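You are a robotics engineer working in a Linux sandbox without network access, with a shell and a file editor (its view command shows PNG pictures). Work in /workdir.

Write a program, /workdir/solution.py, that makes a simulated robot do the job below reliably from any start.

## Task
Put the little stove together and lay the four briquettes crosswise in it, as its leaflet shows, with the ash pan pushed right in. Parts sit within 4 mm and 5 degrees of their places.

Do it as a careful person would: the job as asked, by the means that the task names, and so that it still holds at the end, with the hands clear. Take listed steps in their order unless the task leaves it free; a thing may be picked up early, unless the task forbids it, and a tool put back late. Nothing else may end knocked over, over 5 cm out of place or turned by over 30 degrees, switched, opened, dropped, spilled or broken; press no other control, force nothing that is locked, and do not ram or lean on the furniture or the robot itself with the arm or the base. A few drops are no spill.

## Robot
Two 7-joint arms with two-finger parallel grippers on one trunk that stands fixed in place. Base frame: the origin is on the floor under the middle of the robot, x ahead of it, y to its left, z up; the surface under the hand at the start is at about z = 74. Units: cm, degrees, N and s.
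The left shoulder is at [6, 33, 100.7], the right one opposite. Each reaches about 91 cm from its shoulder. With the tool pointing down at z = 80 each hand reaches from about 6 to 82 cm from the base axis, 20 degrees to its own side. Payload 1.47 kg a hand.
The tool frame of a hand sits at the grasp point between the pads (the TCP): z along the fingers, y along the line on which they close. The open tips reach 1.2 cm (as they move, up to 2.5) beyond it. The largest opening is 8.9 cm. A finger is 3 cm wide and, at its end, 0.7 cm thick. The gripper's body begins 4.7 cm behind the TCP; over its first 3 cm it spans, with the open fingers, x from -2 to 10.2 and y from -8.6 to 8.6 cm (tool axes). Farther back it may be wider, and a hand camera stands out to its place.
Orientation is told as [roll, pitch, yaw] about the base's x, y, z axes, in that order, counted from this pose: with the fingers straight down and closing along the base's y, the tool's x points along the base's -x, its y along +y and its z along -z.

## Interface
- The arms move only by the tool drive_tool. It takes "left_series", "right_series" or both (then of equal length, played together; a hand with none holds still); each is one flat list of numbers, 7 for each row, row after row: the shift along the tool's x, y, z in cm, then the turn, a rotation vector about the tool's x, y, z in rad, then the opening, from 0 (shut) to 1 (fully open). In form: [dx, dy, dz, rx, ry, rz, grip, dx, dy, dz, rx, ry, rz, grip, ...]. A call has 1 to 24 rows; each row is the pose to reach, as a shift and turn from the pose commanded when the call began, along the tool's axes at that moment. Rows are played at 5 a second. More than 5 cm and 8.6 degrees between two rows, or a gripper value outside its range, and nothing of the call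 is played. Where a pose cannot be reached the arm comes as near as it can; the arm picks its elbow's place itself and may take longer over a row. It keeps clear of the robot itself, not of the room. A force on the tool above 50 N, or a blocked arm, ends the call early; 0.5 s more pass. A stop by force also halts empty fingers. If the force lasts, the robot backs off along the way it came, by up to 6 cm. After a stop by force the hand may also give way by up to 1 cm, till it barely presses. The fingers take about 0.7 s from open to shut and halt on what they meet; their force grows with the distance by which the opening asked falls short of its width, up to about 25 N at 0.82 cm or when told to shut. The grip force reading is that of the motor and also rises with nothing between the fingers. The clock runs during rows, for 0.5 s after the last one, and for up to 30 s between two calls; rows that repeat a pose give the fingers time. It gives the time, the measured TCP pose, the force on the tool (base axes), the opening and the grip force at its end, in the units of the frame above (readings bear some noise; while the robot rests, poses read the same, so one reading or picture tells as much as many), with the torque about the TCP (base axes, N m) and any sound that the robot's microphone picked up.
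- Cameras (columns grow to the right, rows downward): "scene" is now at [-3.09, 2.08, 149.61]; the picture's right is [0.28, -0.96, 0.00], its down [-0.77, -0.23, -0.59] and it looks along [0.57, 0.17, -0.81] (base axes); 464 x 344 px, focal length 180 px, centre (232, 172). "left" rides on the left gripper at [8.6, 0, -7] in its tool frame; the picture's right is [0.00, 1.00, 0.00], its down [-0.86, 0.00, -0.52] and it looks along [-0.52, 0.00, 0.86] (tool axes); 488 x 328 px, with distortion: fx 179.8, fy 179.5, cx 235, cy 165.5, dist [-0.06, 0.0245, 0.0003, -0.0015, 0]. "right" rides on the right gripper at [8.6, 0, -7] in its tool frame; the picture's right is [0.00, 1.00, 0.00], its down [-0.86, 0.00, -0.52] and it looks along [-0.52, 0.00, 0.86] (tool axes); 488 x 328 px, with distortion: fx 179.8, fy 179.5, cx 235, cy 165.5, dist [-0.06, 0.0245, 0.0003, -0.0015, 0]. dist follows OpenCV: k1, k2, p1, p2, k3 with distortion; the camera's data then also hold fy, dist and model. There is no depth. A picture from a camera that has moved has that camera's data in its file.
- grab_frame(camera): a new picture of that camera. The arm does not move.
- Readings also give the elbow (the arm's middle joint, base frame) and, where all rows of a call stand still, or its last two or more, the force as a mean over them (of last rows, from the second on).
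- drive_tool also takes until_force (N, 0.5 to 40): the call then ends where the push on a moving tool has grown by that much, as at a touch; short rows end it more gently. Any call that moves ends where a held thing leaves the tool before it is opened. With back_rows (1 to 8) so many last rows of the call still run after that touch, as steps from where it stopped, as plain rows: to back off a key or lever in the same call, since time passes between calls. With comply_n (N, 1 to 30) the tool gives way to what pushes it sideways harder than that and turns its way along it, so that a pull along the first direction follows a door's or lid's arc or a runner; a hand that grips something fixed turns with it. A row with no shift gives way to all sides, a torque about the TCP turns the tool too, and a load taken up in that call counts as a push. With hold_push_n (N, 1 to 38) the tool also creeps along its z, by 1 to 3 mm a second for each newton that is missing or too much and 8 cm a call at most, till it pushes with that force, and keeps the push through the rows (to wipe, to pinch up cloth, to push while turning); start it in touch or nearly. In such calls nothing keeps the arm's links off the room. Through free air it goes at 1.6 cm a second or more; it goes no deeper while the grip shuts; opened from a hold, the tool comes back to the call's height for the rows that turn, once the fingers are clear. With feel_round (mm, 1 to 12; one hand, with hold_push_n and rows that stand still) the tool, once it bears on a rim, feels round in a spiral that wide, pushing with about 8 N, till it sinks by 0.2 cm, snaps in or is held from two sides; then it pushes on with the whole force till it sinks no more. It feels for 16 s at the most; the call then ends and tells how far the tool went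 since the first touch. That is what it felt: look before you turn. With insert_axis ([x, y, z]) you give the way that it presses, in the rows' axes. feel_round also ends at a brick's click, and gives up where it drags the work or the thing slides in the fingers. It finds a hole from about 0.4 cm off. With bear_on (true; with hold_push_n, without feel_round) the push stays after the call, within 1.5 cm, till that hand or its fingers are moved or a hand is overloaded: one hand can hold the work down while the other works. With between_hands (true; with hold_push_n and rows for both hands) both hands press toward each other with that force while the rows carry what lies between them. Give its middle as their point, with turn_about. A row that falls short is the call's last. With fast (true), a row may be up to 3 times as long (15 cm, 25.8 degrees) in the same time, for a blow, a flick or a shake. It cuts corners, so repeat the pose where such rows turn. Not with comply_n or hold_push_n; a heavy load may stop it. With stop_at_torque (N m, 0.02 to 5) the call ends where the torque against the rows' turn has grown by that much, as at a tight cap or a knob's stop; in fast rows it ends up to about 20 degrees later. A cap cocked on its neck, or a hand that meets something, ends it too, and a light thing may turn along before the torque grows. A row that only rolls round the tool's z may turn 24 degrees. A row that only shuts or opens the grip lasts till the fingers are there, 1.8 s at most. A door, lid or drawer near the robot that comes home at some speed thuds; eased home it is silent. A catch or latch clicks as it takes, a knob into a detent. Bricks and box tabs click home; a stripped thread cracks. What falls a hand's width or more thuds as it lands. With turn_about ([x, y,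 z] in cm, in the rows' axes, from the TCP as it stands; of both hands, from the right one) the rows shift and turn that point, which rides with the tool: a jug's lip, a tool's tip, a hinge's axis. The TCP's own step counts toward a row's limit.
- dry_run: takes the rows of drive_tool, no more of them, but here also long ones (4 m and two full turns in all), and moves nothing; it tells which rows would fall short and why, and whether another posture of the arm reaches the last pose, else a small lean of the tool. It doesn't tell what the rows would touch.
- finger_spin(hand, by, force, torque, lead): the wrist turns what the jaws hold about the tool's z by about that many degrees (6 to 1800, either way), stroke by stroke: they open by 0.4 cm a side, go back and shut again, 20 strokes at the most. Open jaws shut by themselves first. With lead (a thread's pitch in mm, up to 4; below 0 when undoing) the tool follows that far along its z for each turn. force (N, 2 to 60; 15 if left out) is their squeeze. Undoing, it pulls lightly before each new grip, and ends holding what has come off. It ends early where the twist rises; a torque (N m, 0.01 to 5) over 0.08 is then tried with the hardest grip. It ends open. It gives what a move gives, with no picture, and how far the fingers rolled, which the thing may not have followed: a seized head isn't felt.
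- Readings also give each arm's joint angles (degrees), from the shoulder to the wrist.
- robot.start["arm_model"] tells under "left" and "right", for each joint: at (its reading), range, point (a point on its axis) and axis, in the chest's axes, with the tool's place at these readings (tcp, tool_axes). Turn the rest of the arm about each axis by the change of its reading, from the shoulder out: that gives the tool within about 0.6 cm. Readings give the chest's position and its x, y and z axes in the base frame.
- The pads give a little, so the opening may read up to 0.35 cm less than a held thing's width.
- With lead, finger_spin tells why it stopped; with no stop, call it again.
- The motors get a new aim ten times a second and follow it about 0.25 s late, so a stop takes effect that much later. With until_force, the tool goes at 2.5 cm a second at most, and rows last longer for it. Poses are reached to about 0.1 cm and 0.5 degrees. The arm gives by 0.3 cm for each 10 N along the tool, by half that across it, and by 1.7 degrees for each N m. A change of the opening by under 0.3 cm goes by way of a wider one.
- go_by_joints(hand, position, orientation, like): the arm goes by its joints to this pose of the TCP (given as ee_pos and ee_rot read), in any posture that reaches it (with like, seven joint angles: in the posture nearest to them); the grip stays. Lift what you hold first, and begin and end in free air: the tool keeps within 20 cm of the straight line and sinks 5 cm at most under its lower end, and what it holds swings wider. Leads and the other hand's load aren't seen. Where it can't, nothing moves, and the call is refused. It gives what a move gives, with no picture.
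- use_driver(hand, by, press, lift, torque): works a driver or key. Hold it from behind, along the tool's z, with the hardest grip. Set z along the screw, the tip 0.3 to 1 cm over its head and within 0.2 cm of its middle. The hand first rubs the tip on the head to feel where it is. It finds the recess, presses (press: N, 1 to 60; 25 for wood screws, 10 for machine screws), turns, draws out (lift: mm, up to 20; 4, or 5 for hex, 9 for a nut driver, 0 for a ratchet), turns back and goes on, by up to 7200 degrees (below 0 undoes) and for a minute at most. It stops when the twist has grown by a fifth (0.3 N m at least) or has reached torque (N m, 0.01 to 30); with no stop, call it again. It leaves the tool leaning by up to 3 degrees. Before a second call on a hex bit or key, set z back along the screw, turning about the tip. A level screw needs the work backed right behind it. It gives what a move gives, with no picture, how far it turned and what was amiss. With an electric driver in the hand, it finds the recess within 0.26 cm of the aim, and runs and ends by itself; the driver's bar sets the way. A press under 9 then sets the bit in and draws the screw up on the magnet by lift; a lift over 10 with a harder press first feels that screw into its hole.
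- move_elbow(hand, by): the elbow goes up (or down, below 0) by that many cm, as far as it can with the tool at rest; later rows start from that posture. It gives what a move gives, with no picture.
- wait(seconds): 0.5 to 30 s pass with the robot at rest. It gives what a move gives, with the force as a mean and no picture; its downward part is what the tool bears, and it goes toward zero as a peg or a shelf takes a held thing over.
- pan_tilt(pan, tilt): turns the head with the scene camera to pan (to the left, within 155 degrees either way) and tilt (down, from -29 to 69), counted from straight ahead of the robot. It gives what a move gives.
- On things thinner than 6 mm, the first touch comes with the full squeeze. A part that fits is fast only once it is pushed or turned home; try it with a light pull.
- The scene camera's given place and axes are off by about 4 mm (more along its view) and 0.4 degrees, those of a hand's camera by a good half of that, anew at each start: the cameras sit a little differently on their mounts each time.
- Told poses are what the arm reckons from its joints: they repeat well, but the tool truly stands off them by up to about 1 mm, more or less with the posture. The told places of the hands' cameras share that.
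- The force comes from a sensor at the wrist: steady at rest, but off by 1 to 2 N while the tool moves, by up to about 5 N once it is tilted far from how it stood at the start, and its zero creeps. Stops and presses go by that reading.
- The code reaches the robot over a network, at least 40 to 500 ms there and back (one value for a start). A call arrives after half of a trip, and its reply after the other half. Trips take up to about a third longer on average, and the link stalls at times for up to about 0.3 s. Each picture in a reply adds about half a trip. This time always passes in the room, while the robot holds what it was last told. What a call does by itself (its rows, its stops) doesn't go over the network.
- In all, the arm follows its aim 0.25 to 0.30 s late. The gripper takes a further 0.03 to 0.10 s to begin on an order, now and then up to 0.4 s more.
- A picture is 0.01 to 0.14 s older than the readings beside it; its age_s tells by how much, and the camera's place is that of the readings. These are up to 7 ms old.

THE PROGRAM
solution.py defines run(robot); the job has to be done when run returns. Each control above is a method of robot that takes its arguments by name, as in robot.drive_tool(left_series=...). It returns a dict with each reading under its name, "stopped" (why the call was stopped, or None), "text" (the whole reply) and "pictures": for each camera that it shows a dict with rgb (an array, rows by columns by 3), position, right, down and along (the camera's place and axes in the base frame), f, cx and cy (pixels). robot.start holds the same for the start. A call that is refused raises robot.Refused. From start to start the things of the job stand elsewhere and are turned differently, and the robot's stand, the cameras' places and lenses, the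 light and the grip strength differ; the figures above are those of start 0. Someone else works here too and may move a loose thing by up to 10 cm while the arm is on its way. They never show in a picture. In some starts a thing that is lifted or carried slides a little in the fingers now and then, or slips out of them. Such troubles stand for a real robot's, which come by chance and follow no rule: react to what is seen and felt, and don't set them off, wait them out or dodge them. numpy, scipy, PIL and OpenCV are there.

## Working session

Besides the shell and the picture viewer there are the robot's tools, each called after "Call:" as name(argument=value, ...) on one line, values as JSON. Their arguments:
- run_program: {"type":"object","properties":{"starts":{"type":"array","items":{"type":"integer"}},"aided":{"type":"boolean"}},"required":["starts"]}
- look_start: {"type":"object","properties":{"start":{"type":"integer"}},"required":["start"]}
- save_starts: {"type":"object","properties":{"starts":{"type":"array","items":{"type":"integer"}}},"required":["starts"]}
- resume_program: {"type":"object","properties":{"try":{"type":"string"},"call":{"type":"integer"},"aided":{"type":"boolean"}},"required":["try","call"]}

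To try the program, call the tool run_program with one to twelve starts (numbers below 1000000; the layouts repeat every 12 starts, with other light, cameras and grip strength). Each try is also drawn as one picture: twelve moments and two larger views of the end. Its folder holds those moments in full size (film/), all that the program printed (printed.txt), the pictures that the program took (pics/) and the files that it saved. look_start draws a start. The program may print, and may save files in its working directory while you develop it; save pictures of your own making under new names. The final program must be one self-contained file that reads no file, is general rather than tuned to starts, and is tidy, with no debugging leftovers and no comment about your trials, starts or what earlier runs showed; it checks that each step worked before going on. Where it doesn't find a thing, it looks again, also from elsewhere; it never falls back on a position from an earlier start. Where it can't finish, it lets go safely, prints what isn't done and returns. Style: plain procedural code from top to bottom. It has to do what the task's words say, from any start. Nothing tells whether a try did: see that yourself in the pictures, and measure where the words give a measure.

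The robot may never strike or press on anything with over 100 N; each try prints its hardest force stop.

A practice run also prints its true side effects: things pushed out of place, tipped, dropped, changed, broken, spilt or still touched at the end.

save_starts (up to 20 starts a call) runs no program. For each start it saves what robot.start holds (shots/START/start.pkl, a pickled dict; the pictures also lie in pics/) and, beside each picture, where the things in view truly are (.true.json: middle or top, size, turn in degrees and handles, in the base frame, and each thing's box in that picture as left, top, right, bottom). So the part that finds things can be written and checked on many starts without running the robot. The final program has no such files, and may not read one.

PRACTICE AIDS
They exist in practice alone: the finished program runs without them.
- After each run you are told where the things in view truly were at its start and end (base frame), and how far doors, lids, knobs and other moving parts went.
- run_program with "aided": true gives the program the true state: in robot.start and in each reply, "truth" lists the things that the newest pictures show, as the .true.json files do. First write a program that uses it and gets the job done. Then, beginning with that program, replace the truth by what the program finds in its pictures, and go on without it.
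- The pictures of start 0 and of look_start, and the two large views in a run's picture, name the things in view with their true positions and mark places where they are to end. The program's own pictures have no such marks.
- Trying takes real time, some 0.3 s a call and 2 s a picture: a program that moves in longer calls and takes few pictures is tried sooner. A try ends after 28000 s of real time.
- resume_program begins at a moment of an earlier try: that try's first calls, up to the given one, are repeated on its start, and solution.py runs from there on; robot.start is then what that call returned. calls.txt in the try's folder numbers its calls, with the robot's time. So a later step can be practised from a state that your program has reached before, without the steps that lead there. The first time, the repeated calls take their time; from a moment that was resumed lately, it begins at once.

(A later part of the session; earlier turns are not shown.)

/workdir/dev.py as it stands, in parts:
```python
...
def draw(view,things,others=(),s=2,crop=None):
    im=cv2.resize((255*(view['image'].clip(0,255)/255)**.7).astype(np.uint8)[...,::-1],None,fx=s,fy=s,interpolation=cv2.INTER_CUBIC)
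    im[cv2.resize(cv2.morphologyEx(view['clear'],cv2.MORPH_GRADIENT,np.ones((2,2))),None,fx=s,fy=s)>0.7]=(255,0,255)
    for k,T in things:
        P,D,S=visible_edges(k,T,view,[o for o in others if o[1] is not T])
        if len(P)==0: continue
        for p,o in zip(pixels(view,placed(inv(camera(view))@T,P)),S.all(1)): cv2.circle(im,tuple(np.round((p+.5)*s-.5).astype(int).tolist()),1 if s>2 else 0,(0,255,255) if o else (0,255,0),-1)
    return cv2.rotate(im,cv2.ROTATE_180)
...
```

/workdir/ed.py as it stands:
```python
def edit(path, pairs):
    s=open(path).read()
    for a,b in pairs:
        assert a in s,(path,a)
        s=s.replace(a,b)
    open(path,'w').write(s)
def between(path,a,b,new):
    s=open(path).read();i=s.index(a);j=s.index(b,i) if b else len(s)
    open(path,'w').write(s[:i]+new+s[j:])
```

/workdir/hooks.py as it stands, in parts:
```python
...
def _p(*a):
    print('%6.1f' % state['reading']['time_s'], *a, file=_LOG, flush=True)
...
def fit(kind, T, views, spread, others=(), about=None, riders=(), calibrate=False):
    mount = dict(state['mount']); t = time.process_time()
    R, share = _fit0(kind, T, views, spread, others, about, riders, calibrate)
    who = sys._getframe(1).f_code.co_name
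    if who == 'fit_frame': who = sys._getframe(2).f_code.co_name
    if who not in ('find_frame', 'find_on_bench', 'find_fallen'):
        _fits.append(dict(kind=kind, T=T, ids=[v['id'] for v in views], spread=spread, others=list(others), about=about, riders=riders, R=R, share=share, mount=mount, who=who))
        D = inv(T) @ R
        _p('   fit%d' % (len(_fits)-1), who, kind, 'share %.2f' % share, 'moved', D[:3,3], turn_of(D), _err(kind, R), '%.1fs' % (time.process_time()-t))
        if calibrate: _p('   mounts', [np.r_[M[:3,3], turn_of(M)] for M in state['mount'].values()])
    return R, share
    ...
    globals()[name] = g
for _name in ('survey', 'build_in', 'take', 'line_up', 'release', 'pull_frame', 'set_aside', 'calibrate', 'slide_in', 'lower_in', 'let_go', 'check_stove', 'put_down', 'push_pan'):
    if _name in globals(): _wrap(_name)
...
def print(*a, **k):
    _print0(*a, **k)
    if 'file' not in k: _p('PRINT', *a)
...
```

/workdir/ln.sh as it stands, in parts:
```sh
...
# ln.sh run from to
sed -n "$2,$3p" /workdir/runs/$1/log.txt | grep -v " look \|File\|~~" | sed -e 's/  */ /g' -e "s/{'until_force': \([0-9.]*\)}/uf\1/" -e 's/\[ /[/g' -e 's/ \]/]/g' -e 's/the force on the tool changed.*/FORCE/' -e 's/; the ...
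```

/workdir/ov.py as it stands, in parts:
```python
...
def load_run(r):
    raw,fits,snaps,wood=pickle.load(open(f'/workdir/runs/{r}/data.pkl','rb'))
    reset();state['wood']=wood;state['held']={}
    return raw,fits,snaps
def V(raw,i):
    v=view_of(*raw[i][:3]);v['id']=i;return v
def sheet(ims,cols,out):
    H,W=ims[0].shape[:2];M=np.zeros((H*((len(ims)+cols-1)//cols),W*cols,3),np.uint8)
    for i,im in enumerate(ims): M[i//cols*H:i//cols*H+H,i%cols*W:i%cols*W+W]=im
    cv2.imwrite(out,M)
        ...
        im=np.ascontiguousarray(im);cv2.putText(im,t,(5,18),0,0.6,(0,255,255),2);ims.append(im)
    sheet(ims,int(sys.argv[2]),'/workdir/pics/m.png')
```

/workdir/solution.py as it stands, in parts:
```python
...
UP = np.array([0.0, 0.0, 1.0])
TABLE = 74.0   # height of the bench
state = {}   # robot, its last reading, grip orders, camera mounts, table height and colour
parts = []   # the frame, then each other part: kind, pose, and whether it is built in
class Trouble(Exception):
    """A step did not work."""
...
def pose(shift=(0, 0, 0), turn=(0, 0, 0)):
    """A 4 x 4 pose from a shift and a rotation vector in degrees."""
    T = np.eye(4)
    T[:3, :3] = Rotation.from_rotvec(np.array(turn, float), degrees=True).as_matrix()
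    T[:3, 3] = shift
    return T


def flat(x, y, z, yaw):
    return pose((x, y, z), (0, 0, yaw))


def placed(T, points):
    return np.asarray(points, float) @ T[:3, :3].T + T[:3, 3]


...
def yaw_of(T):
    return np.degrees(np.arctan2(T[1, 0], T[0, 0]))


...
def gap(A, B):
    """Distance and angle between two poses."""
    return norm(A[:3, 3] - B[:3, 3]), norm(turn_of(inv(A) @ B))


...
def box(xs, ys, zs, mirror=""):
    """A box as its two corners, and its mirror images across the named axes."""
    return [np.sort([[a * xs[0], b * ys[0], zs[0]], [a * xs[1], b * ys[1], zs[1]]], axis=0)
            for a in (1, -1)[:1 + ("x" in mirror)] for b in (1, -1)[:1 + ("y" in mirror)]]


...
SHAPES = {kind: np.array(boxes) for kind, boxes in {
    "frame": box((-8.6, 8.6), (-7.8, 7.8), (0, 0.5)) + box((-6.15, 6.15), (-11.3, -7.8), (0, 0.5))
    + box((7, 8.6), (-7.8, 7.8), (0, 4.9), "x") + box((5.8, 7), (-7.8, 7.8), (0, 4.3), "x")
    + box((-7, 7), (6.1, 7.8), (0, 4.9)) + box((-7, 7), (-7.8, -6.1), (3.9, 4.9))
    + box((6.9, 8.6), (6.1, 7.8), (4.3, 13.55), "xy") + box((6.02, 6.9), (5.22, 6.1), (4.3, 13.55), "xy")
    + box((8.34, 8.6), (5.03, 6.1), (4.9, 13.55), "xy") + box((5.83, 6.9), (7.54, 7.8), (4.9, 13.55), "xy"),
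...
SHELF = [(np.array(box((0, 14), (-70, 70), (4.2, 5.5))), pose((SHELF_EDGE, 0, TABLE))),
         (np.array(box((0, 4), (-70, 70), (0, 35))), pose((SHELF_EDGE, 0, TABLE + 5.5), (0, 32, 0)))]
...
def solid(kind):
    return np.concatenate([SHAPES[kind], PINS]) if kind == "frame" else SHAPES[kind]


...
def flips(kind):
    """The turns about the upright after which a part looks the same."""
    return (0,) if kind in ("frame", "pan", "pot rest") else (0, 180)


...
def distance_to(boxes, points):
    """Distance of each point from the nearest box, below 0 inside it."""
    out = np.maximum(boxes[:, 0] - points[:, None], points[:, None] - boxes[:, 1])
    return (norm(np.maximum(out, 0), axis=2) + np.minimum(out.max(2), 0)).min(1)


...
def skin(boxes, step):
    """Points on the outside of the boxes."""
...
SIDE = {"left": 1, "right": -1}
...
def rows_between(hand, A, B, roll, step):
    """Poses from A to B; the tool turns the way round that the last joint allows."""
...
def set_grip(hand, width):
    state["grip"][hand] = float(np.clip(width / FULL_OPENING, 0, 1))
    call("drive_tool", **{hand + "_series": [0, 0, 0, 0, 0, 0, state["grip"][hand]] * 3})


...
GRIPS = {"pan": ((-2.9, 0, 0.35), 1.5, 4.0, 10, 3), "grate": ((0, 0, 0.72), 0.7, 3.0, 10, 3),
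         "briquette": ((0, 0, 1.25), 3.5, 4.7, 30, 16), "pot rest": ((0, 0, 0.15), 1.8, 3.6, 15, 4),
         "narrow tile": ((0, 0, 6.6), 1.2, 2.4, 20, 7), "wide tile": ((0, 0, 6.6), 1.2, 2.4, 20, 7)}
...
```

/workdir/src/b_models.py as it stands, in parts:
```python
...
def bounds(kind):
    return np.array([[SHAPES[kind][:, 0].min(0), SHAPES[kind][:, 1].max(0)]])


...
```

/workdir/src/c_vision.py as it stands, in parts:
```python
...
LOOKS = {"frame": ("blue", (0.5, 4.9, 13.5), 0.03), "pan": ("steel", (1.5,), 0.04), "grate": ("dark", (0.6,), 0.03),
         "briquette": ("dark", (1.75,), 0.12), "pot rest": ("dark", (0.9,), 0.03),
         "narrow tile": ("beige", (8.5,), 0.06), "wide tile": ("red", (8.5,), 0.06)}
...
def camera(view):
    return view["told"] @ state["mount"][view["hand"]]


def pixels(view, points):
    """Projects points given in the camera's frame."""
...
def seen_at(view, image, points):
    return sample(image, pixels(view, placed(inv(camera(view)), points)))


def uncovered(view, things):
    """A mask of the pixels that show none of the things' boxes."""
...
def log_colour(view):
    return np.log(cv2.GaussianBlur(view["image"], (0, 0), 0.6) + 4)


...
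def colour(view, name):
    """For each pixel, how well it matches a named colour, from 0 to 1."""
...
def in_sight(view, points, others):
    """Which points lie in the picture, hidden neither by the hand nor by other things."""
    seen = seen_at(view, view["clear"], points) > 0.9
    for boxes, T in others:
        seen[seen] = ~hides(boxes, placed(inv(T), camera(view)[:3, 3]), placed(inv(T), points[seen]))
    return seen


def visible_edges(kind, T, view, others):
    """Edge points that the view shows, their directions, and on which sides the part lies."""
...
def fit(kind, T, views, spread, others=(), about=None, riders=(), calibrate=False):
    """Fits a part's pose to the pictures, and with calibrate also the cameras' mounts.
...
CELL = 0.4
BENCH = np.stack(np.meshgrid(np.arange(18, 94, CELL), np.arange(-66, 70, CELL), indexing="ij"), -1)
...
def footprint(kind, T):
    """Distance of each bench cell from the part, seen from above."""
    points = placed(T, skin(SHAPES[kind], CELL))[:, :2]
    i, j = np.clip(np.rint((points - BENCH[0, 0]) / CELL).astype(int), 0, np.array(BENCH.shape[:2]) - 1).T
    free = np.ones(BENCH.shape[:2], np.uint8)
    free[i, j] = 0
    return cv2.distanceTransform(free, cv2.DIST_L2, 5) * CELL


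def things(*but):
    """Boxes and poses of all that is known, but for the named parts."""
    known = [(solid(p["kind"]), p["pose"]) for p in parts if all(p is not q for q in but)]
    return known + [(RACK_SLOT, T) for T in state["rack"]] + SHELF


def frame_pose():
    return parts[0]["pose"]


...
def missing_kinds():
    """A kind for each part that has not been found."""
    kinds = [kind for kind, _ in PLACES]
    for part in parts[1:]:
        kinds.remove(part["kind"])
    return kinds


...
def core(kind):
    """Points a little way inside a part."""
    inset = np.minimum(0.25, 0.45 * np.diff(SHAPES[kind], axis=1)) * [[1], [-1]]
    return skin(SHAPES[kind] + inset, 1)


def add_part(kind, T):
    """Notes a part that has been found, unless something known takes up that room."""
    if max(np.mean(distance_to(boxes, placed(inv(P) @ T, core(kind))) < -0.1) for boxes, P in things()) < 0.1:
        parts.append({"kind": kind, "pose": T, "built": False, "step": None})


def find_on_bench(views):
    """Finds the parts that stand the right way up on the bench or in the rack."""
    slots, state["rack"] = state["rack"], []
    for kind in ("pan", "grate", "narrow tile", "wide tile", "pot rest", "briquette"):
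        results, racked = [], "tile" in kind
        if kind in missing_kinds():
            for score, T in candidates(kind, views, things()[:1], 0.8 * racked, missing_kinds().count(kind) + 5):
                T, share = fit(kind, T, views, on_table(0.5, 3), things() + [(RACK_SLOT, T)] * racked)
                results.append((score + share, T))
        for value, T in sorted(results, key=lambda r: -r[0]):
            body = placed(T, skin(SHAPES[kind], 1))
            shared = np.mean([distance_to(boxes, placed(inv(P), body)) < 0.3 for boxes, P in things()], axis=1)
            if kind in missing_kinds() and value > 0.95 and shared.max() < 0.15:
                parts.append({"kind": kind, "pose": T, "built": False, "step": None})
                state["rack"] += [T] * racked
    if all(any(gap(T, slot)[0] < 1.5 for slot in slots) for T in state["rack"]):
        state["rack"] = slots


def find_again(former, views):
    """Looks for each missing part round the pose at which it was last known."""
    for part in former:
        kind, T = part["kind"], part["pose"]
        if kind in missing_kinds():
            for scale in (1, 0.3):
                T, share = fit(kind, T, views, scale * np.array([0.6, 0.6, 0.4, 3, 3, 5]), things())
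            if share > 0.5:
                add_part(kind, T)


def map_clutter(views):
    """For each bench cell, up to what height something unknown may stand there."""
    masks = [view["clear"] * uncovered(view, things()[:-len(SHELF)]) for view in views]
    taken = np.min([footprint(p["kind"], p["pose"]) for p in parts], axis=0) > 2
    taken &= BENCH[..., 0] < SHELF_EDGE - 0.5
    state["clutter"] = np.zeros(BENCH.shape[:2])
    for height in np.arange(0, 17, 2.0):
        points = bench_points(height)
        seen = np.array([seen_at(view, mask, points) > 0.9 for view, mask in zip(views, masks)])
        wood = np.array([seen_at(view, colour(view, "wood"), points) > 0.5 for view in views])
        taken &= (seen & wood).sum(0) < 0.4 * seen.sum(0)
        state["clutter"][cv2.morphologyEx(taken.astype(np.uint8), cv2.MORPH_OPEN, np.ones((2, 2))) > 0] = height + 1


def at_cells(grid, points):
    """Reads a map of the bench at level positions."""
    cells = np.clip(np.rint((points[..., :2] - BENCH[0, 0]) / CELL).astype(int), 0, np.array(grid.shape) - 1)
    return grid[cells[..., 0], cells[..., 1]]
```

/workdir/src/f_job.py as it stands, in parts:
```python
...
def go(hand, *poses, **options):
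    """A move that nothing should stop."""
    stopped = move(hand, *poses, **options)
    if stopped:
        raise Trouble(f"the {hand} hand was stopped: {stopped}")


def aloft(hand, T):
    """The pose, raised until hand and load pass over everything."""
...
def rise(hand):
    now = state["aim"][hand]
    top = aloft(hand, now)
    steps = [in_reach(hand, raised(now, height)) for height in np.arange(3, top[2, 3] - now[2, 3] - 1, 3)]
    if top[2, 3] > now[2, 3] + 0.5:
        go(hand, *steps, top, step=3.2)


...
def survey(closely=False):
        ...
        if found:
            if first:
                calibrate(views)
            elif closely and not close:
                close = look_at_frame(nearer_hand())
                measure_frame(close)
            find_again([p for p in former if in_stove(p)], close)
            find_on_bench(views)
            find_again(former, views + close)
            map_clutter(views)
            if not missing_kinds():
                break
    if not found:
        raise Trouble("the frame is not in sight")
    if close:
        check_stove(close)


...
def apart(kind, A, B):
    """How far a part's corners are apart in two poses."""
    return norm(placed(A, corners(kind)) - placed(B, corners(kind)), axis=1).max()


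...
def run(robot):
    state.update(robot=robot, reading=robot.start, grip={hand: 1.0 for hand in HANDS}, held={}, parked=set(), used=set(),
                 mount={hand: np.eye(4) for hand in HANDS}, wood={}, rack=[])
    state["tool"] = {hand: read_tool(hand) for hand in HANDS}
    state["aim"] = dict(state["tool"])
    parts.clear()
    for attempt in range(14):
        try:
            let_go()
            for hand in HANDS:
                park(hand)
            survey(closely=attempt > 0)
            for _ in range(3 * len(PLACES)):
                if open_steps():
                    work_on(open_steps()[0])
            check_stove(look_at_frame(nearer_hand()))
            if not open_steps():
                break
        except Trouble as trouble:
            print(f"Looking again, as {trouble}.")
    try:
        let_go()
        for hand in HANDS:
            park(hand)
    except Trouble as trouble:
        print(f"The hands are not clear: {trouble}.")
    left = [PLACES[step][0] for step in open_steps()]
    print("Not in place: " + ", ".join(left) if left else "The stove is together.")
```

```bash
cd /workdir && cat > /tmp/e4.py <<'E'
import sys; sys.path.insert(0,'/workdir')
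from ed import *
between('/workdir/src/c_vision.py','def add_part(kind, T):','def find_on_bench(','''def roughness(T, views):
    """How uneven the pictures are where a briquette would lie; a true one is plain."""
    points, slopes = placed(T, skin(np.array(box((-3.8, 3.8), (-0.7, 0.7), (1.5, 2.6))), 0.3)), [[1]]
    for view in views:
        slope = norm(np.gradient(log_colour(view).mean(2)), axis=0)
        slopes.append(seen_at(view, slope, points)[in_sight(view, points, things())])
    return np.concatenate(slopes).mean()


def try_pose(kind, T, views):
    """Fits a part near any pose. Nothing bears it out where something known takes up that room."""
    for scale in (1, 0.3):
        T, share = fit(kind, T, views, scale * np.array([0.6, 0.6, 0.4, 3, 3, 5]), things())
    shared = max(np.mean(distance_to(boxes, placed(inv(P) @ T, core(kind))) < -0.1) for boxes, P in things())
    false = shared > 0.1 or kind == "briquette" and share > 0.5 and roughness(T, views) > 0.06
    return share * (not false), T


def add_part(kind, T):
    parts.append({"kind": kind, "pose": T, "built": False, "step": None})


''')
between('/workdir/src/c_vision.py','def find_again(former, views):','def map_clutter(','''def find_again(former, views):
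    """Looks for each missing part round the pose at which it was last known."""
    for part in former:
        if part["kind"] in missing_kinds():
            share, T = try_pose(part["kind"], part["pose"], views)
            if share > 0.6:
                add_part(part["kind"], T)


def unexplained(name, views, middle):
    """For each cell of the space round a spot, how well the pictures agree on a new thing of this colour."""
    alike = [(solid(p["kind"]), p["pose"]) for p in parts if LOOKS[p["kind"]][0] == name]
    space = np.stack(np.mgrid[-60:61, -60:61, 0:48], -1).reshape(121, -1, 3) * CELL + (*middle, TABLE)
    total, count = 0, 1
    for view in views:
        marks = np.where(colour(view, name) > 0.3, uncovered(view, alike), -0.5 - 2 * uncovered(view, things()))
        seen = seen_at(view, np.dstack([marks * view["clear"], view["clear"]]), space)
        total, count = total + seen[..., 0], count + seen[..., 1]
    return (total / count).reshape(121, 121, 48)


def height_map():
    """For each bench cell, how high the known things stand there."""
    tops = np.zeros(BENCH.shape[:2], np.float32)
    for boxes, T in things()[:-len(SHELF)]:
        points = placed(T, skin(boxes, 0.3))
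        np.maximum.at(tops, cells_of(points), points[:, 2] - TABLE)
    return cv2.erode(tops, np.ones((2, 2)))


def find_fallen(part, views):
    """Looks for a part in any pose, lying on other things, round the spot where it was lost."""
    kind, middle, rng = part["kind"], part["pose"][:2, 3], np.random.default_rng(len(views))
    volume, tops = unexplained(LOOKS[kind][0], views, middle), height_map()
    centre = core(kind).mean(0)
    body = rng.permutation(core(kind))[:200] - centre

    def settle(spots, turns):
        points = body @ turns.as_matrix().transpose(0, 2, 1) + np.pad(spots, ((0, 0), (0, 1)))[:, None]
        heights = (at_cells(tops, points) - points[..., 2]).max(1) + 0.25
        points[..., 2] += heights[:, None]
        cells = np.clip(np.rint((points - (*middle, 0)) / CELL).astype(int) + (60, 60, 0), 0, (120, 120, 47))
        return volume[tuple(np.moveaxis(cells, 2, 0))].mean(1), heights

    count, keep = 30000, 60
    tilts = rng.normal(size=(count, 3)) * (1, 1, 0) * rng.choice([3, 15, 30, 90], (count, 1))
    yaws = yaw_of(part["pose"]) + rng.normal(size=(count, 1)) * rng.choice([10, 40, 180], (count, 1))
    turns = Rotation.from_rotvec(yaws * UP, degrees=True) * Rotation.from_rotvec(tilts, degrees=True)
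    spots = middle + rng.normal(size=(count, 2)) * rng.choice([2, 5, 9], (count, 1))
    best = np.argsort(-settle(spots, turns)[0])[:keep]
    for scale in np.geomspace(1, 0.08, 12):
        jitter = rng.normal(size=(keep, 120, 5)) * scale * (np.arange(120) > 0)[:, None]
        best, jitter = np.repeat(best, 120), jitter.reshape(-1, 5)
        spots, turns = spots[best] + 1.2 * jitter[:, :2], turns[best] * Rotation.from_rotvec(0.2 * jitter[:, 2:])
        scores, heights = settle(spots, turns)
        best = scores.reshape(keep, 120).argmax(1) + 120 * np.arange(keep)
    guesses = []
    for i in best[np.argsort(-scores[best])]:
        T = pose((*spots[i], TABLE + heights[i]), turns[i].as_rotvec(degrees=True)) @ pose(-centre)
        if len(guesses) < 8 and all(apart(kind, T, other @ flat(0, 0, 0, flip)) > 1.5 for other in guesses for flip in flips(kind)):
            guesses.append(T)
    share, T = max((try_pose(kind, T, views) for T in guesses), key=lambda result: result[0])
    if share > 0.55:
        add_part(kind, T)


''')
between('/workdir/src/c_vision.py','def at_cells(grid, points):',None,'''def cells_of(points):
    cells = np.clip(np.rint((points[..., :2] - BENCH[0, 0]) / CELL).astype(int), 0, np.array(BENCH.shape[:2]) - 1)
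    return cells[..., 0], cells[..., 1]


def at_cells(grid, points):
    """Reads a map of the bench at level positions."""
    return grid[cells_of(points)]
''')
edit('/workdir/src/c_vision.py',[('''                parts.append({"kind": kind, "pose": T, "built": False, "step": None})
                state["rack"]''','''                add_part(kind, T)
                state["rack"]'''),
('''    points = placed(T, skin(SHAPES[kind], CELL))[:, :2]
    i, j = np.clip(np.rint((points - BENCH[0, 0]) / CELL).astype(int), 0, np.array(BENCH.shape[:2]) - 1).T
    free = np.ones(BENCH.shape[:2], np.uint8)
    free[i, j] = 0
''','''    free = np.ones(BENCH.shape[:2], np.uint8)
    free[cells_of(placed(T, skin(SHAPES[kind], CELL)))] = 0
''')])
edit('/workdir/src/f_job.py',[('''            find_again(former, views + close)
''','''            find_again(former, views + close)
            for part in former:
                if part["kind"] in missing_kinds() and all(p["kind"] != part["kind"] or gap(p["pose"], part["pose"])[0] > 1 for p in parts):
                    find_fallen(part, views + close)
''')])
edit('/workdir/hooks.py',[("    if who == 'fit_frame':","    if who in ('try_pose',): who = sys._getframe(2).f_code.co_name\n    if who == 'fit_frame':"),
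("'find_on_bench', 'find_fallen')","'find_on_bench')"),("'put_down', 'push_pan')","'put_down', 'push_pan', 'find_fallen')")])
E
python /tmp/e4.py; cat > drops.py <<'E'


# ---- dev: deliberate drops
_DROPS = {'grate': 2, 'pot rest': 3}
_travel0 = travel
def travel(hand, T, width=None):
    part = state['held'].get(hand)
    if part and sys._getframe(1).f_code.co_name in ('lower_in', 'slide_in') and _DROPS.get(part['kind'], 0) > 0:
        _DROPS[part['kind']] -= 1
        rng = np.random.default_rng(int(abs(part['pose'][0, 3]) * 1000))
        rise(hand)
        rows = rows_between(hand, state['aim'][hand], aloft(hand, T), SIDE[hand] * state['reading'][hand + '_joint angles'][6], 1.0)[0]
        k = max(len(rows) - 1 - int(rng.choice([0, rng.uniform(0, 8), rng.uniform(4, 16)])), 0)
        go(hand, rows[k], step=3.2)
        _p('DROP', part['kind'], k, len(rows), part['pose'][:3, 3], placed(inv(frame_pose()), part['pose'][:3, 3]))
        state['held'].pop(hand); set_grip(hand, GRIPS[part['kind']][2])
        raise Trouble('dropped')
    _travel0(hand, T, width)
E
cat > build.sh <<'E'
#!/bin/bash
cd /workdir; cat src/[a-z]_*.py > solution.py
[ "$1" = dbg ] && cat hooks.py $2 >> solution.py
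python -c "import ast;ast.parse(open('solution.py').read())" && wc -l solution.py
E
cat >> hooks.py <<'E'
_print0 = lambda *a, **k: None if 'file' not in k and 'ooking' in a[0] else __import__('builtins').print(*a, **k)
E
sed -i 's/range(14):/range(8):/' src/f_job.py; ./build.sh dbg drops.py; sed -i 's/for attempt in range(8):/for attempt in range(14):/' src/f_job.py; grep -n "attempt in range" src/f_job.py solution.py
```

```text
1655 solution.py
src/f_job.py:485:    for attempt in range(14):
solution.py:1519:    for attempt in range(8):
```

Call:
run_program(starts=[19,20,21,22], aided=true)

```text
start 19: the program ran to its end; ended at 801 s after 314 calls; force stops 0; side effects: none; picture: runs/016_start19/film.png
truly, at the start (base frame, cm): stove frame middle [49.3, -1.3, 81.5], turned -178.0 degrees; ash pan middle [54.7, 17.0, 75.8], turned -90.0 degrees; grate middle [52.1, 35.9, 74.8], turned 144.0 degrees; test briquette middle [73.6, -9.2, 75.7], turned 84.0 degrees; test briquette middle [72.0, -20.1, 75.7], turned -180.0 degrees; test briquette middle [72.0, -25.9, 75.7], turned 0.0 degrees; test briquette middle [72.0, -31.7, 75.7], turned -180.0 degrees; narrow clay tile middle [66.9, 29.5, 79.0], turned -90.0 degrees; narrow clay tile middle [70.3, 29.5, 79.0], turned -90.0 degrees; wide clay tile middle [73.7, 29.5, 79.0], turned -90.0 degrees; wide clay tile middle [77.1, 29.5, 79.0], turned -90.0 degrees; pot rest middle [46.1, -30.7, 75.0], turned 114.0 degrees; pot rest middle [59.6, -23.0, 75.0], turned -180.0 degrees; wrapped briquette middle [42.0, 63.7, 75.9], turned 4.0 degrees; press pipe middle [58.5, -40.5, 77.7], turned -90.0 degrees; ejector disc middle [50.5, -41.5, 74.8], turned -90.0 degrees
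truly, at the end (base frame, cm): stove frame middle [49.4, -1.4, 81.5], turned -178.0 degrees; ash pan middle [49.2, 1.4, 77.2], turned -176.0 degrees; grate middle [54.4, 15.0, 76.0], turned -149.0 degrees; test briquette middle [73.6, -9.2, 75.7], turned 84.0 degrees; test briquette middle [72.0, -20.1, 75.7], turned -180.0 degrees; test briquette middle [72.0, -25.9, 75.7], turned 0.0 degrees; test briquette middle [72.0, -31.7, 75.7], turned -180.0 degrees; narrow clay tile middle [66.9, 29.5, 79.0], turned -90.0 degrees; narrow clay tile middle [70.3, 29.5, 79.0], turned -90.0 degrees; wide clay tile middle [73.7, 29.5, 79.0], turned -90.0 degrees; wide clay tile middle [77.1, 29.5, 79.0], turned -90.0 degrees; pot rest middle [46.1, -30.7, 75.0], turned 114.0 degrees; pot rest middle [59.6, -23.0, 75.0], turned -180.0 degrees; wrapped briquette middle [42.0, 63.7, 75.9], turned 4.0 degrees; wrapped briquette middle [42.0, 71.1, 75.9], turned 2.0 degrees; ejector disc middle [50.0, -49.5, 74.8], turned -90.0 degrees
Not in place: pan, grate, briquette, briquette, briquette, briquette, narrow tile, narrow tile, wide tile, wide tile, pot rest, pot rest

start 20: the program ran to its end; ended at 1420 s after 570 calls; force stops 0; side effects: none; picture: runs/016_start20/film.png
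truly, at the start (base frame, cm): stove frame middle [50.8, -11.9, 81.5], turned -15.0 degrees; ash pan middle [54.7, 7.0, 75.8], turned -90.0 degrees; grate middle [53.8, 28.0, 74.8], turned 145.0 degrees; test briquette middle [72.0, -24.3, 75.7], turned 0.0 degrees; test briquette middle [72.0, -30.1, 75.7], turned -180.0 degrees; test briquette middle [72.0, -35.9, 75.7], turned 0.0 degrees; test briquette middle [72.0, -41.7, 75.7], turned -180.0 degrees; narrow clay tile middle [66.9, 19.5, 79.0], turned -90.0 degrees; narrow clay tile middle [70.3, 19.5, 79.0], turned -90.0 degrees; wide clay tile middle [73.7, 19.5, 79.0], turned -90.0 degrees; wide clay tile middle [77.1, 19.5, 79.0], turned -90.0 degrees; pot rest middle [71.4, -9.2, 75.0], turned -176.0 degrees; pot rest middle [59.6, -33.0, 75.0], turned -180.0 degrees; slotted block middle [72.0, 19.5, 75.3], turned -90.0 degrees; ejector disc middle [50.5, -51.5, 74.8], turned -90.0 degrees; press pipe middle [58.5, -50.5, 77.7], turned -90.0 degrees
truly, at the end (base frame, cm): stove frame middle [43.9, 2.7, 81.5], turned -2.0 degrees; ash pan middle [44.0, 0.7, 76.3], turned -2.0 degrees; grate middle [44.1, 4.5, 79.2], turned 179.0 degrees; test briquette middle [44.2, 7.1, 80.7], turned -1.0 degrees; test briquette middle [46.8, 4.4, 84.2], turned -91.0 degrees; test briquette middle [44.0, 1.8, 80.7], turned -2.0 degrees; test briquette middle [41.4, 4.7, 84.2], turned -92.0 degrees; narrow clay tile middle [51.6, 4.3, 83.2], turned -92.0 degrees; narrow clay tile middle [36.4, 4.7, 83.2], turned -92.0 degrees; wide clay tile middle [44.2, 11.4, 83.2], turned -1.0 degrees; wide clay tile middle [43.9, -2.4, 83.2], turned -1.0 degrees; pot rest middle [57.8, -1.6, 76.0], turned -167.0 degrees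; pot rest middle [58.5, -2.9, 75.1], turned -167.0 degrees; wrapped briquette middle [42.0, 53.7, 75.9], turned 4.0 degrees; wrapped briquette middle [42.0, 61.1, 75.9], turned 2.0 degrees; ejector disc middle [50.0, -59.5, 74.8], turned -90.0 degrees
Not in place: pot rest, pot rest

start 21: the program ran to its end; ended at 1380 s after 652 calls; force stops 0; side effects: none; picture: runs/016_start21/film.png
truly, at the start (base frame, cm): stove frame middle [66.4, 8.2, 81.5], turned -89.0 degrees; ash pan middle [55.8, 30.7, 75.8], turned -90.0 degrees; grate middle [55.6, 49.5, 74.8], turned -53.0 degrees; test briquette middle [72.0, -4.3, 75.7], turned 0.0 degrees; test briquette middle [58.8, -5.0, 75.7], turned 168.0 degrees; test briquette middle [74.3, -15.0, 75.7], turned 7.0 degrees; test briquette middle [67.0, -21.7, 75.7], turned -176.0 degrees; narrow clay tile middle [68.4, 39.8, 79.0], turned -91.0 degrees; narrow clay tile middle [71.8, 39.8, 79.0], turned -91.0 degrees; wide clay tile middle [75.2, 39.7, 79.0], turned -91.0 degrees; wide clay tile middle [78.6, 39.7, 79.0], turned -91.0 degrees; pot rest middle [41.0, 2.7, 75.0], turned -28.0 degrees; pot rest middle [51.2, -14.8, 75.0], turned -98.0 degrees; wrapped briquette middle [42.0, 73.7, 75.9], turned 4.0 degrees; wrapped briquette middle [42.0, 81.1, 75.9], turned 2.0 degrees; firelighter box middle [58.0, 73.5, 75.5], turned -2.0 degrees
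truly, at the end (base frame, cm): stove frame middle [49.7, 15.0, 81.5], turned -48.0 degrees; ash pan middle [48.3, 13.6, 76.3], turned -48.0 degrees; grate middle [51.0, 16.1, 79.2], turned -48.0 degrees; test briquette middle [52.2, 14.8, 84.2], turned 42.0 degrees; test briquette middle [53.0, 17.9, 80.7], turned 132.0 degrees; test briquette middle [49.0, 18.3, 84.2], turned 41.0 degrees; test briquette middle [49.1, 14.4, 80.7], turned -48.0 degrees; narrow clay tile middle [56.1, 10.5, 83.2], turned 42.0 degrees; narrow clay tile middle [45.8, 21.9, 83.2], turned 42.0 degrees; wide clay tile middle [56.1, 20.7, 83.2], turned -48.0 degrees; wide clay tile middle [46.0, 11.6, 83.2], turned 132.0 degrees; pot rest middle [64.9, 1.7, 75.0], turned -57.0 degrees; pot rest middle [51.2, -14.8, 75.0], turned -98.0 degrees; guide plate middle [51.3, -59.0, 75.7], turned -90.0 degrees; plate rest middle [51.3, -59.0, 74.6], turned -90.0 degrees; wrapped briquette middle [42.0, 73.7, 75.9], turned 4.0 degrees
Not in place: briquette, narrow tile, narrow tile, wide tile, wide tile, pot rest, pot rest

start 22: the program ran to its end; ended at 1244 s after 576 calls; force stops 0; side effects: stove grate was dropped, not set down; stove rest was dropped, not set down; picture: runs/016_start22/film.png
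truly, at the start (base frame, cm): stove frame middle [66.1, 9.2, 81.5], turned -98.0 degrees; ash pan middle [54.2, 28.5, 75.8], turned -83.0 degrees; grate middle [55.4, 46.2, 74.8], turned 140.0 degrees; test briquette middle [75.8, -4.4, 75.7], turned 3.0 degrees; test briquette middle [73.5, -10.1, 75.7], turned 177.0 degrees; test briquette middle [74.0, -17.0, 75.7], turned -17.0 degrees; test briquette middle [74.9, -24.8, 75.7], turned 178.0 degrees; narrow clay tile middle [67.3, 39.3, 79.0], turned -90.0 degrees; narrow clay tile middle [70.7, 39.3, 79.0], turned -90.0 degrees; wide clay tile middle [74.1, 39.3, 79.0], turned -90.0 degrees; wide clay tile middle [77.5, 39.3, 79.0], turned -90.0 degrees; pot rest middle [55.2, -13.2, 75.0], turned 57.0 degrees; pot rest middle [38.9, -12.3, 75.0], turned -12.0 degrees; wrapped briquette middle [42.0, 73.7, 75.9], turned 4.0 degrees; press pipe middle [58.5, -30.5, 77.7], turned -90.0 degrees; ejector disc middle [50.5, -31.5, 74.8], turned -90.0 degrees
truly, at the end (base frame, cm): stove frame middle [54.1, 10.0, 81.5], turned -50.0 degrees; ash pan middle [52.4, 8.7, 76.3], turned -49.0 degrees; grate middle [55.5, 11.2, 79.2], turned 130.0 degrees; test briquette middle [57.1, 9.3, 84.2], turned 45.0 degrees; test briquette middle [53.2, 9.6, 80.7], turned 130.0 degrees; test briquette middle [57.5, 12.8, 80.7], turned 131.0 degrees; test briquette middle [53.6, 12.9, 84.2], turned -139.0 degrees; narrow clay tile middle [60.5, 5.4, 83.2], turned 40.0 degrees; narrow clay tile middle [50.5, 17.0, 83.2], turned 40.0 degrees; wide clay tile middle [60.6, 15.6, 83.2], turned 131.0 degrees; wide clay tile middle [50.3, 6.7, 83.2], turned -49.0 degrees; pot rest middle [51.7, 15.5, 88.6], turned 130.0 degrees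; pot rest middle [59.1, 6.7, 88.6], turned -50.0 degrees; guide plate middle [51.3, -59.0, 75.7], turned -90.0 degrees; plate rest middle [51.3, -59.0, 74.6], turned -90.0 degrees; wrapped briquette middle [42.0, 73.7, 75.9], turned 4.0 degrees
The stove is together.
```

```bash
cd /workdir; for s in 19 20 21 22; do echo == $s; grep "DROP\|PRINT\|>> find_fallen\|>> push_pan\|>> set_aside\|Error" runs/016_start$s/log.txt | sed 's/  */ /g; s/Looking again, as//; s/the force on the tool.*/FORCE/' | cut -c1-130; done
```

```text
== 19
 165.6 >> push_pan pan
 205.1 DROP grate 25 40 [50.27 10.55 91.46] [ -1.42 -13.63 17.27]
 206.6 PRINT  dropped.
 254.9 >> find_fallen grate 
 254.9 >> push_pan pan
 306.4 PRINT  the left hand was stopped: stopped in row 5 (left hand): FORCE
 358.5 >> push_pan pan
 382.9 PRINT  the right hand was stopped: stopped in row 11 (right hand): FORCE
 433.5 >> push_pan pan
 457.1 PRINT  the right hand was stopped: stopped in row 11 (right hand): FORCE
 509.1 >> push_pan pan
 534.3 PRINT  the right hand was stopped: stopped in row 11 (right hand): FORCE
 586.5 >> push_pan pan
 610.5 PRINT  the right hand was stopped: stopped in row 11 (right hand): FORCE
 659.4 >> push_pan pan
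 706.0 PRINT  the pan is not where it was.
 757.7 >> push_pan pan
 793.5 PRINT  the left hand was stopped: stopped in row 5 (left hand): FORCE
 801.3 PRINT Not in place: pan, grate, briquette, briquette, briquette, briquette, narrow tile, narrow tile, wide tile, wide tile,
== 20
 241.7 >> push_pan pan
 296.8 DROP grate 35 36 [49.28 -6.75 91.49] [ 0.05 0. 17.42]
 298.5 PRINT  dropped.
 350.4 >> find_fallen grate 
 389.3 PRINT  the grate is not where it was.
 456.4 >> find_fallen grate 
 848.1 PRINT  the pot rest is not where it was.
 933.5 DROP pot rest 46 53 [52.95 -0.18 91.51] [ 9.01 -4.43 17.46]
 935.2 PRINT  dropped.
1026.8 DROP pot rest 44 51 [53.88 2.65 91.57] [ 9.85 -1.58 17.5 ]
1028.9 PRINT  dropped.
1082.9 >> find_fallen pot rest 
1129.6 >> find_fallen pot rest 
1169.4 PRINT  the pot rest is not where it was.
1290.2 PRINT  the pot rest is not where it was.
1412.9 PRINT  the pot rest is not where it was.
1420.1 PRINT Not in place: pot rest, pot rest
== 21
 271.2 >> set_aside pot rest 
 387.9 >> push_pan pan
 442.4 DROP grate 23 34 [52.26 25.98 91.51] [-6.49 7.54 17.64]
 443.8 PRINT  dropped.
 496.0 >> push_pan pan
 543.9 DROP grate 0 16 [57.84 28.72 91.45] [-4.84 13.53 17.57]
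 545.3 PRINT  dropped.
 596.2 >> push_pan pan
 999.1 DROP pot rest 23 26 [54.74 9.02 91.45] [ 7.75 -1.94 17.57]
1000.5 PRINT  dropped.
1054.1 >> find_fallen pot rest 
1054.1 >> set_aside pot rest 
1099.0 >> set_aside briquette 
1117.0 PRINT  the right hand was stopped: stopped in row 5 (right hand): FORCE
1180.4 PRINT  the frame is not where it was.
1243.3 PRINT  the frame is not where it was.
1307.3 PRINT  the frame is not where it was.
1372.1 PRINT  the frame is not where it was.
1380.4 PRINT Not in place: briquette, narrow tile, narrow tile, wide tile, wide tile, pot rest, pot rest
== 22
 214.9 >> push_pan pan
 271.3 DROP grate 35 36 [55.63 11.1 91.41] [ 0.02 0.13 17.49]
 272.8 PRINT  dropped.
 330.0 >> find_fallen grate 
 370.7 PRINT  the left hand was stopped: stopped in row 6 (left hand): FORCE
 459.3 DROP grate 0 1 [55.47 11.19 91.5 ] [-0.03 0.04 17.67]
 460.8 PRINT  dropped.
 515.6 >> find_fallen grate 
 894.4 DROP pot rest 12 27 [50.39 -4.04 91.44] [ 8.3 -13.75 17.66]
 896.0 PRINT  dropped.
 986.6 DROP pot rest 17 21 [57.67 4.51 91.52] [ 6.45 -2.63 17.7 ]
 988.1 PRINT  dropped.
1043.2 >> find_fallen pot rest 
1075.1 DROP pot rest 0 8 [58.02 4.44 93.1 ] [ 6.73 -2.4 19.23]
1076.6 PRINT  dropped.
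1135.0 >> find_fallen pot rest 
1244.0 PRINT The stove is together.
```

```bash
cd /workdir && cat > drops_show.py <<'E'
# after each drop: the search's result against the truth, with a picture
from ov import *
import re
np.set_printoptions(precision=1,suppress=True,linewidth=200)
NAME={'grate':'grate','pot rest':'pot rest','briquette':'test briquette','narrow tile':'narrow clay tile','wide tile':'wide clay tile','pan':'ash pan'}
ims=[]
for r in sys.argv[1:]:
    raw,fits,snaps=load_run(r);i=0
    while i<len(fits):
        if fits[i]['who'] not in('find_fallen','<genexpr>'): i+=1;continue
        j=i
        while j<len(fits) and fits[j]['who']==fits[i]['who'] and fits[j]['ids']==fits[i]['ids']: j+=1
        G=list(range(i+1,j,2));b=max(G,key=lambda k:fits[k]['share']);f=fits[b];i=j
        mid=placed(f['R'],bounds(f['kind'])[0].mean(0))
        t=min((t for k in f['ids'] for t in raw[k][3] if t['name']==NAME[f['kind']]),key=lambda t:norm(mid-t['centre']))
        print(r,b,f['kind'],'shares',[round(float(fits[k]['share']),2) for k in G],'err',mid-t['centre'],'tilt %.0f/%s'%(np.degrees(np.arccos(min(1,f['R'][2,2]))),t['tilt']))
        state['mount']=f['mount'];vs=[V(raw,k) for k in f['ids']]
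        v=max(vs,key=lambda v:len(visible_edges(f['kind'],f['R'],v,f['others']+[(solid(f['kind']),f['R'])])[0])/norm(camera(v)[:3,3]-mid)**2)
        c=pixels(v,placed(inv(camera(v)),mid));im=draw(v,[(f['kind'],f['R'])],f['others']+[(solid(f['kind']),f['R'].copy())],s=2)
        x,y=int(np.clip(2*(488-c[0])-190,0,976-380)),int(np.clip(2*(328-c[1])-190,0,656-380));im=im[y:y+380,x:x+380].copy()
        cv2.putText(im,'%s %d %.2f'%(r[-2:],b,f['share']),(5,18),0,0.6,(0,255,255),2);ims.append(im)
sheet(ims,5,'/workdir/pics/m.png')
E
OMP_NUM_THREADS=1 python drops_show.py 016_start{19,20,21,22}
```

```text
016_start19 32 grate shares [0.78, 0.82, 0.34, 0.35, 0.47, 0.44, 0.41, 0.4] err [-0.3 -0.1 -1. ] tilt 168/12
016_start20 31 grate shares [0.87, 0.87, 0.75, 0.77, 0.62] err [ 0.1  0.1 -1. ] tilt 180/0
016_start20 57 grate shares [0.86, 0.84, 0.45, 0.77, 0.89, 0.74, 0.77, 0.86] err [0.1 0.  0.1] tilt 0/0
016_start20 215 pot rest shares [0.12, 0.09, 0.08, 0.07, 0.16, 0.1, 0.15, 0.12] err [-22.4   3.9  13.9] tilt 9/158
016_start20 233 pot rest shares [0.11, 0.16, 0.18, 0.16, 0.17, 0.16, 0.1, 0.16] err [-11.9   5.2   9.3] tilt 42/158
016_start21 172 pot rest shares [0.87, 0.67, 0.75, 0.45, 0.49, 0.3] err [ 0.  -0.1 -0.1] tilt 22/22
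016_start22 31 grate shares [0.89, 0.63, 0.62] err [ 0.2  0.1 -0.2] tilt 2/3
016_start22 56 grate shares [0.89, 0.4, 0.52, 0.77, 0.62, 0.75, 0.75, 0.39] err [ 0.1 -0.  -0.1] tilt 0/0
016_start22 212 pot rest shares [0.82, 0.82, 0.67, 0.34, 0.82] err [ 0.1  0.  -0.1] tilt 17/17
016_start22 245 pot rest shares [0.33, 0.78, 0.58, 0.78, 0.21, 0.22, 0.28, 0.17] err [ 0.1 -0.  -0.2] tilt 19/19
```

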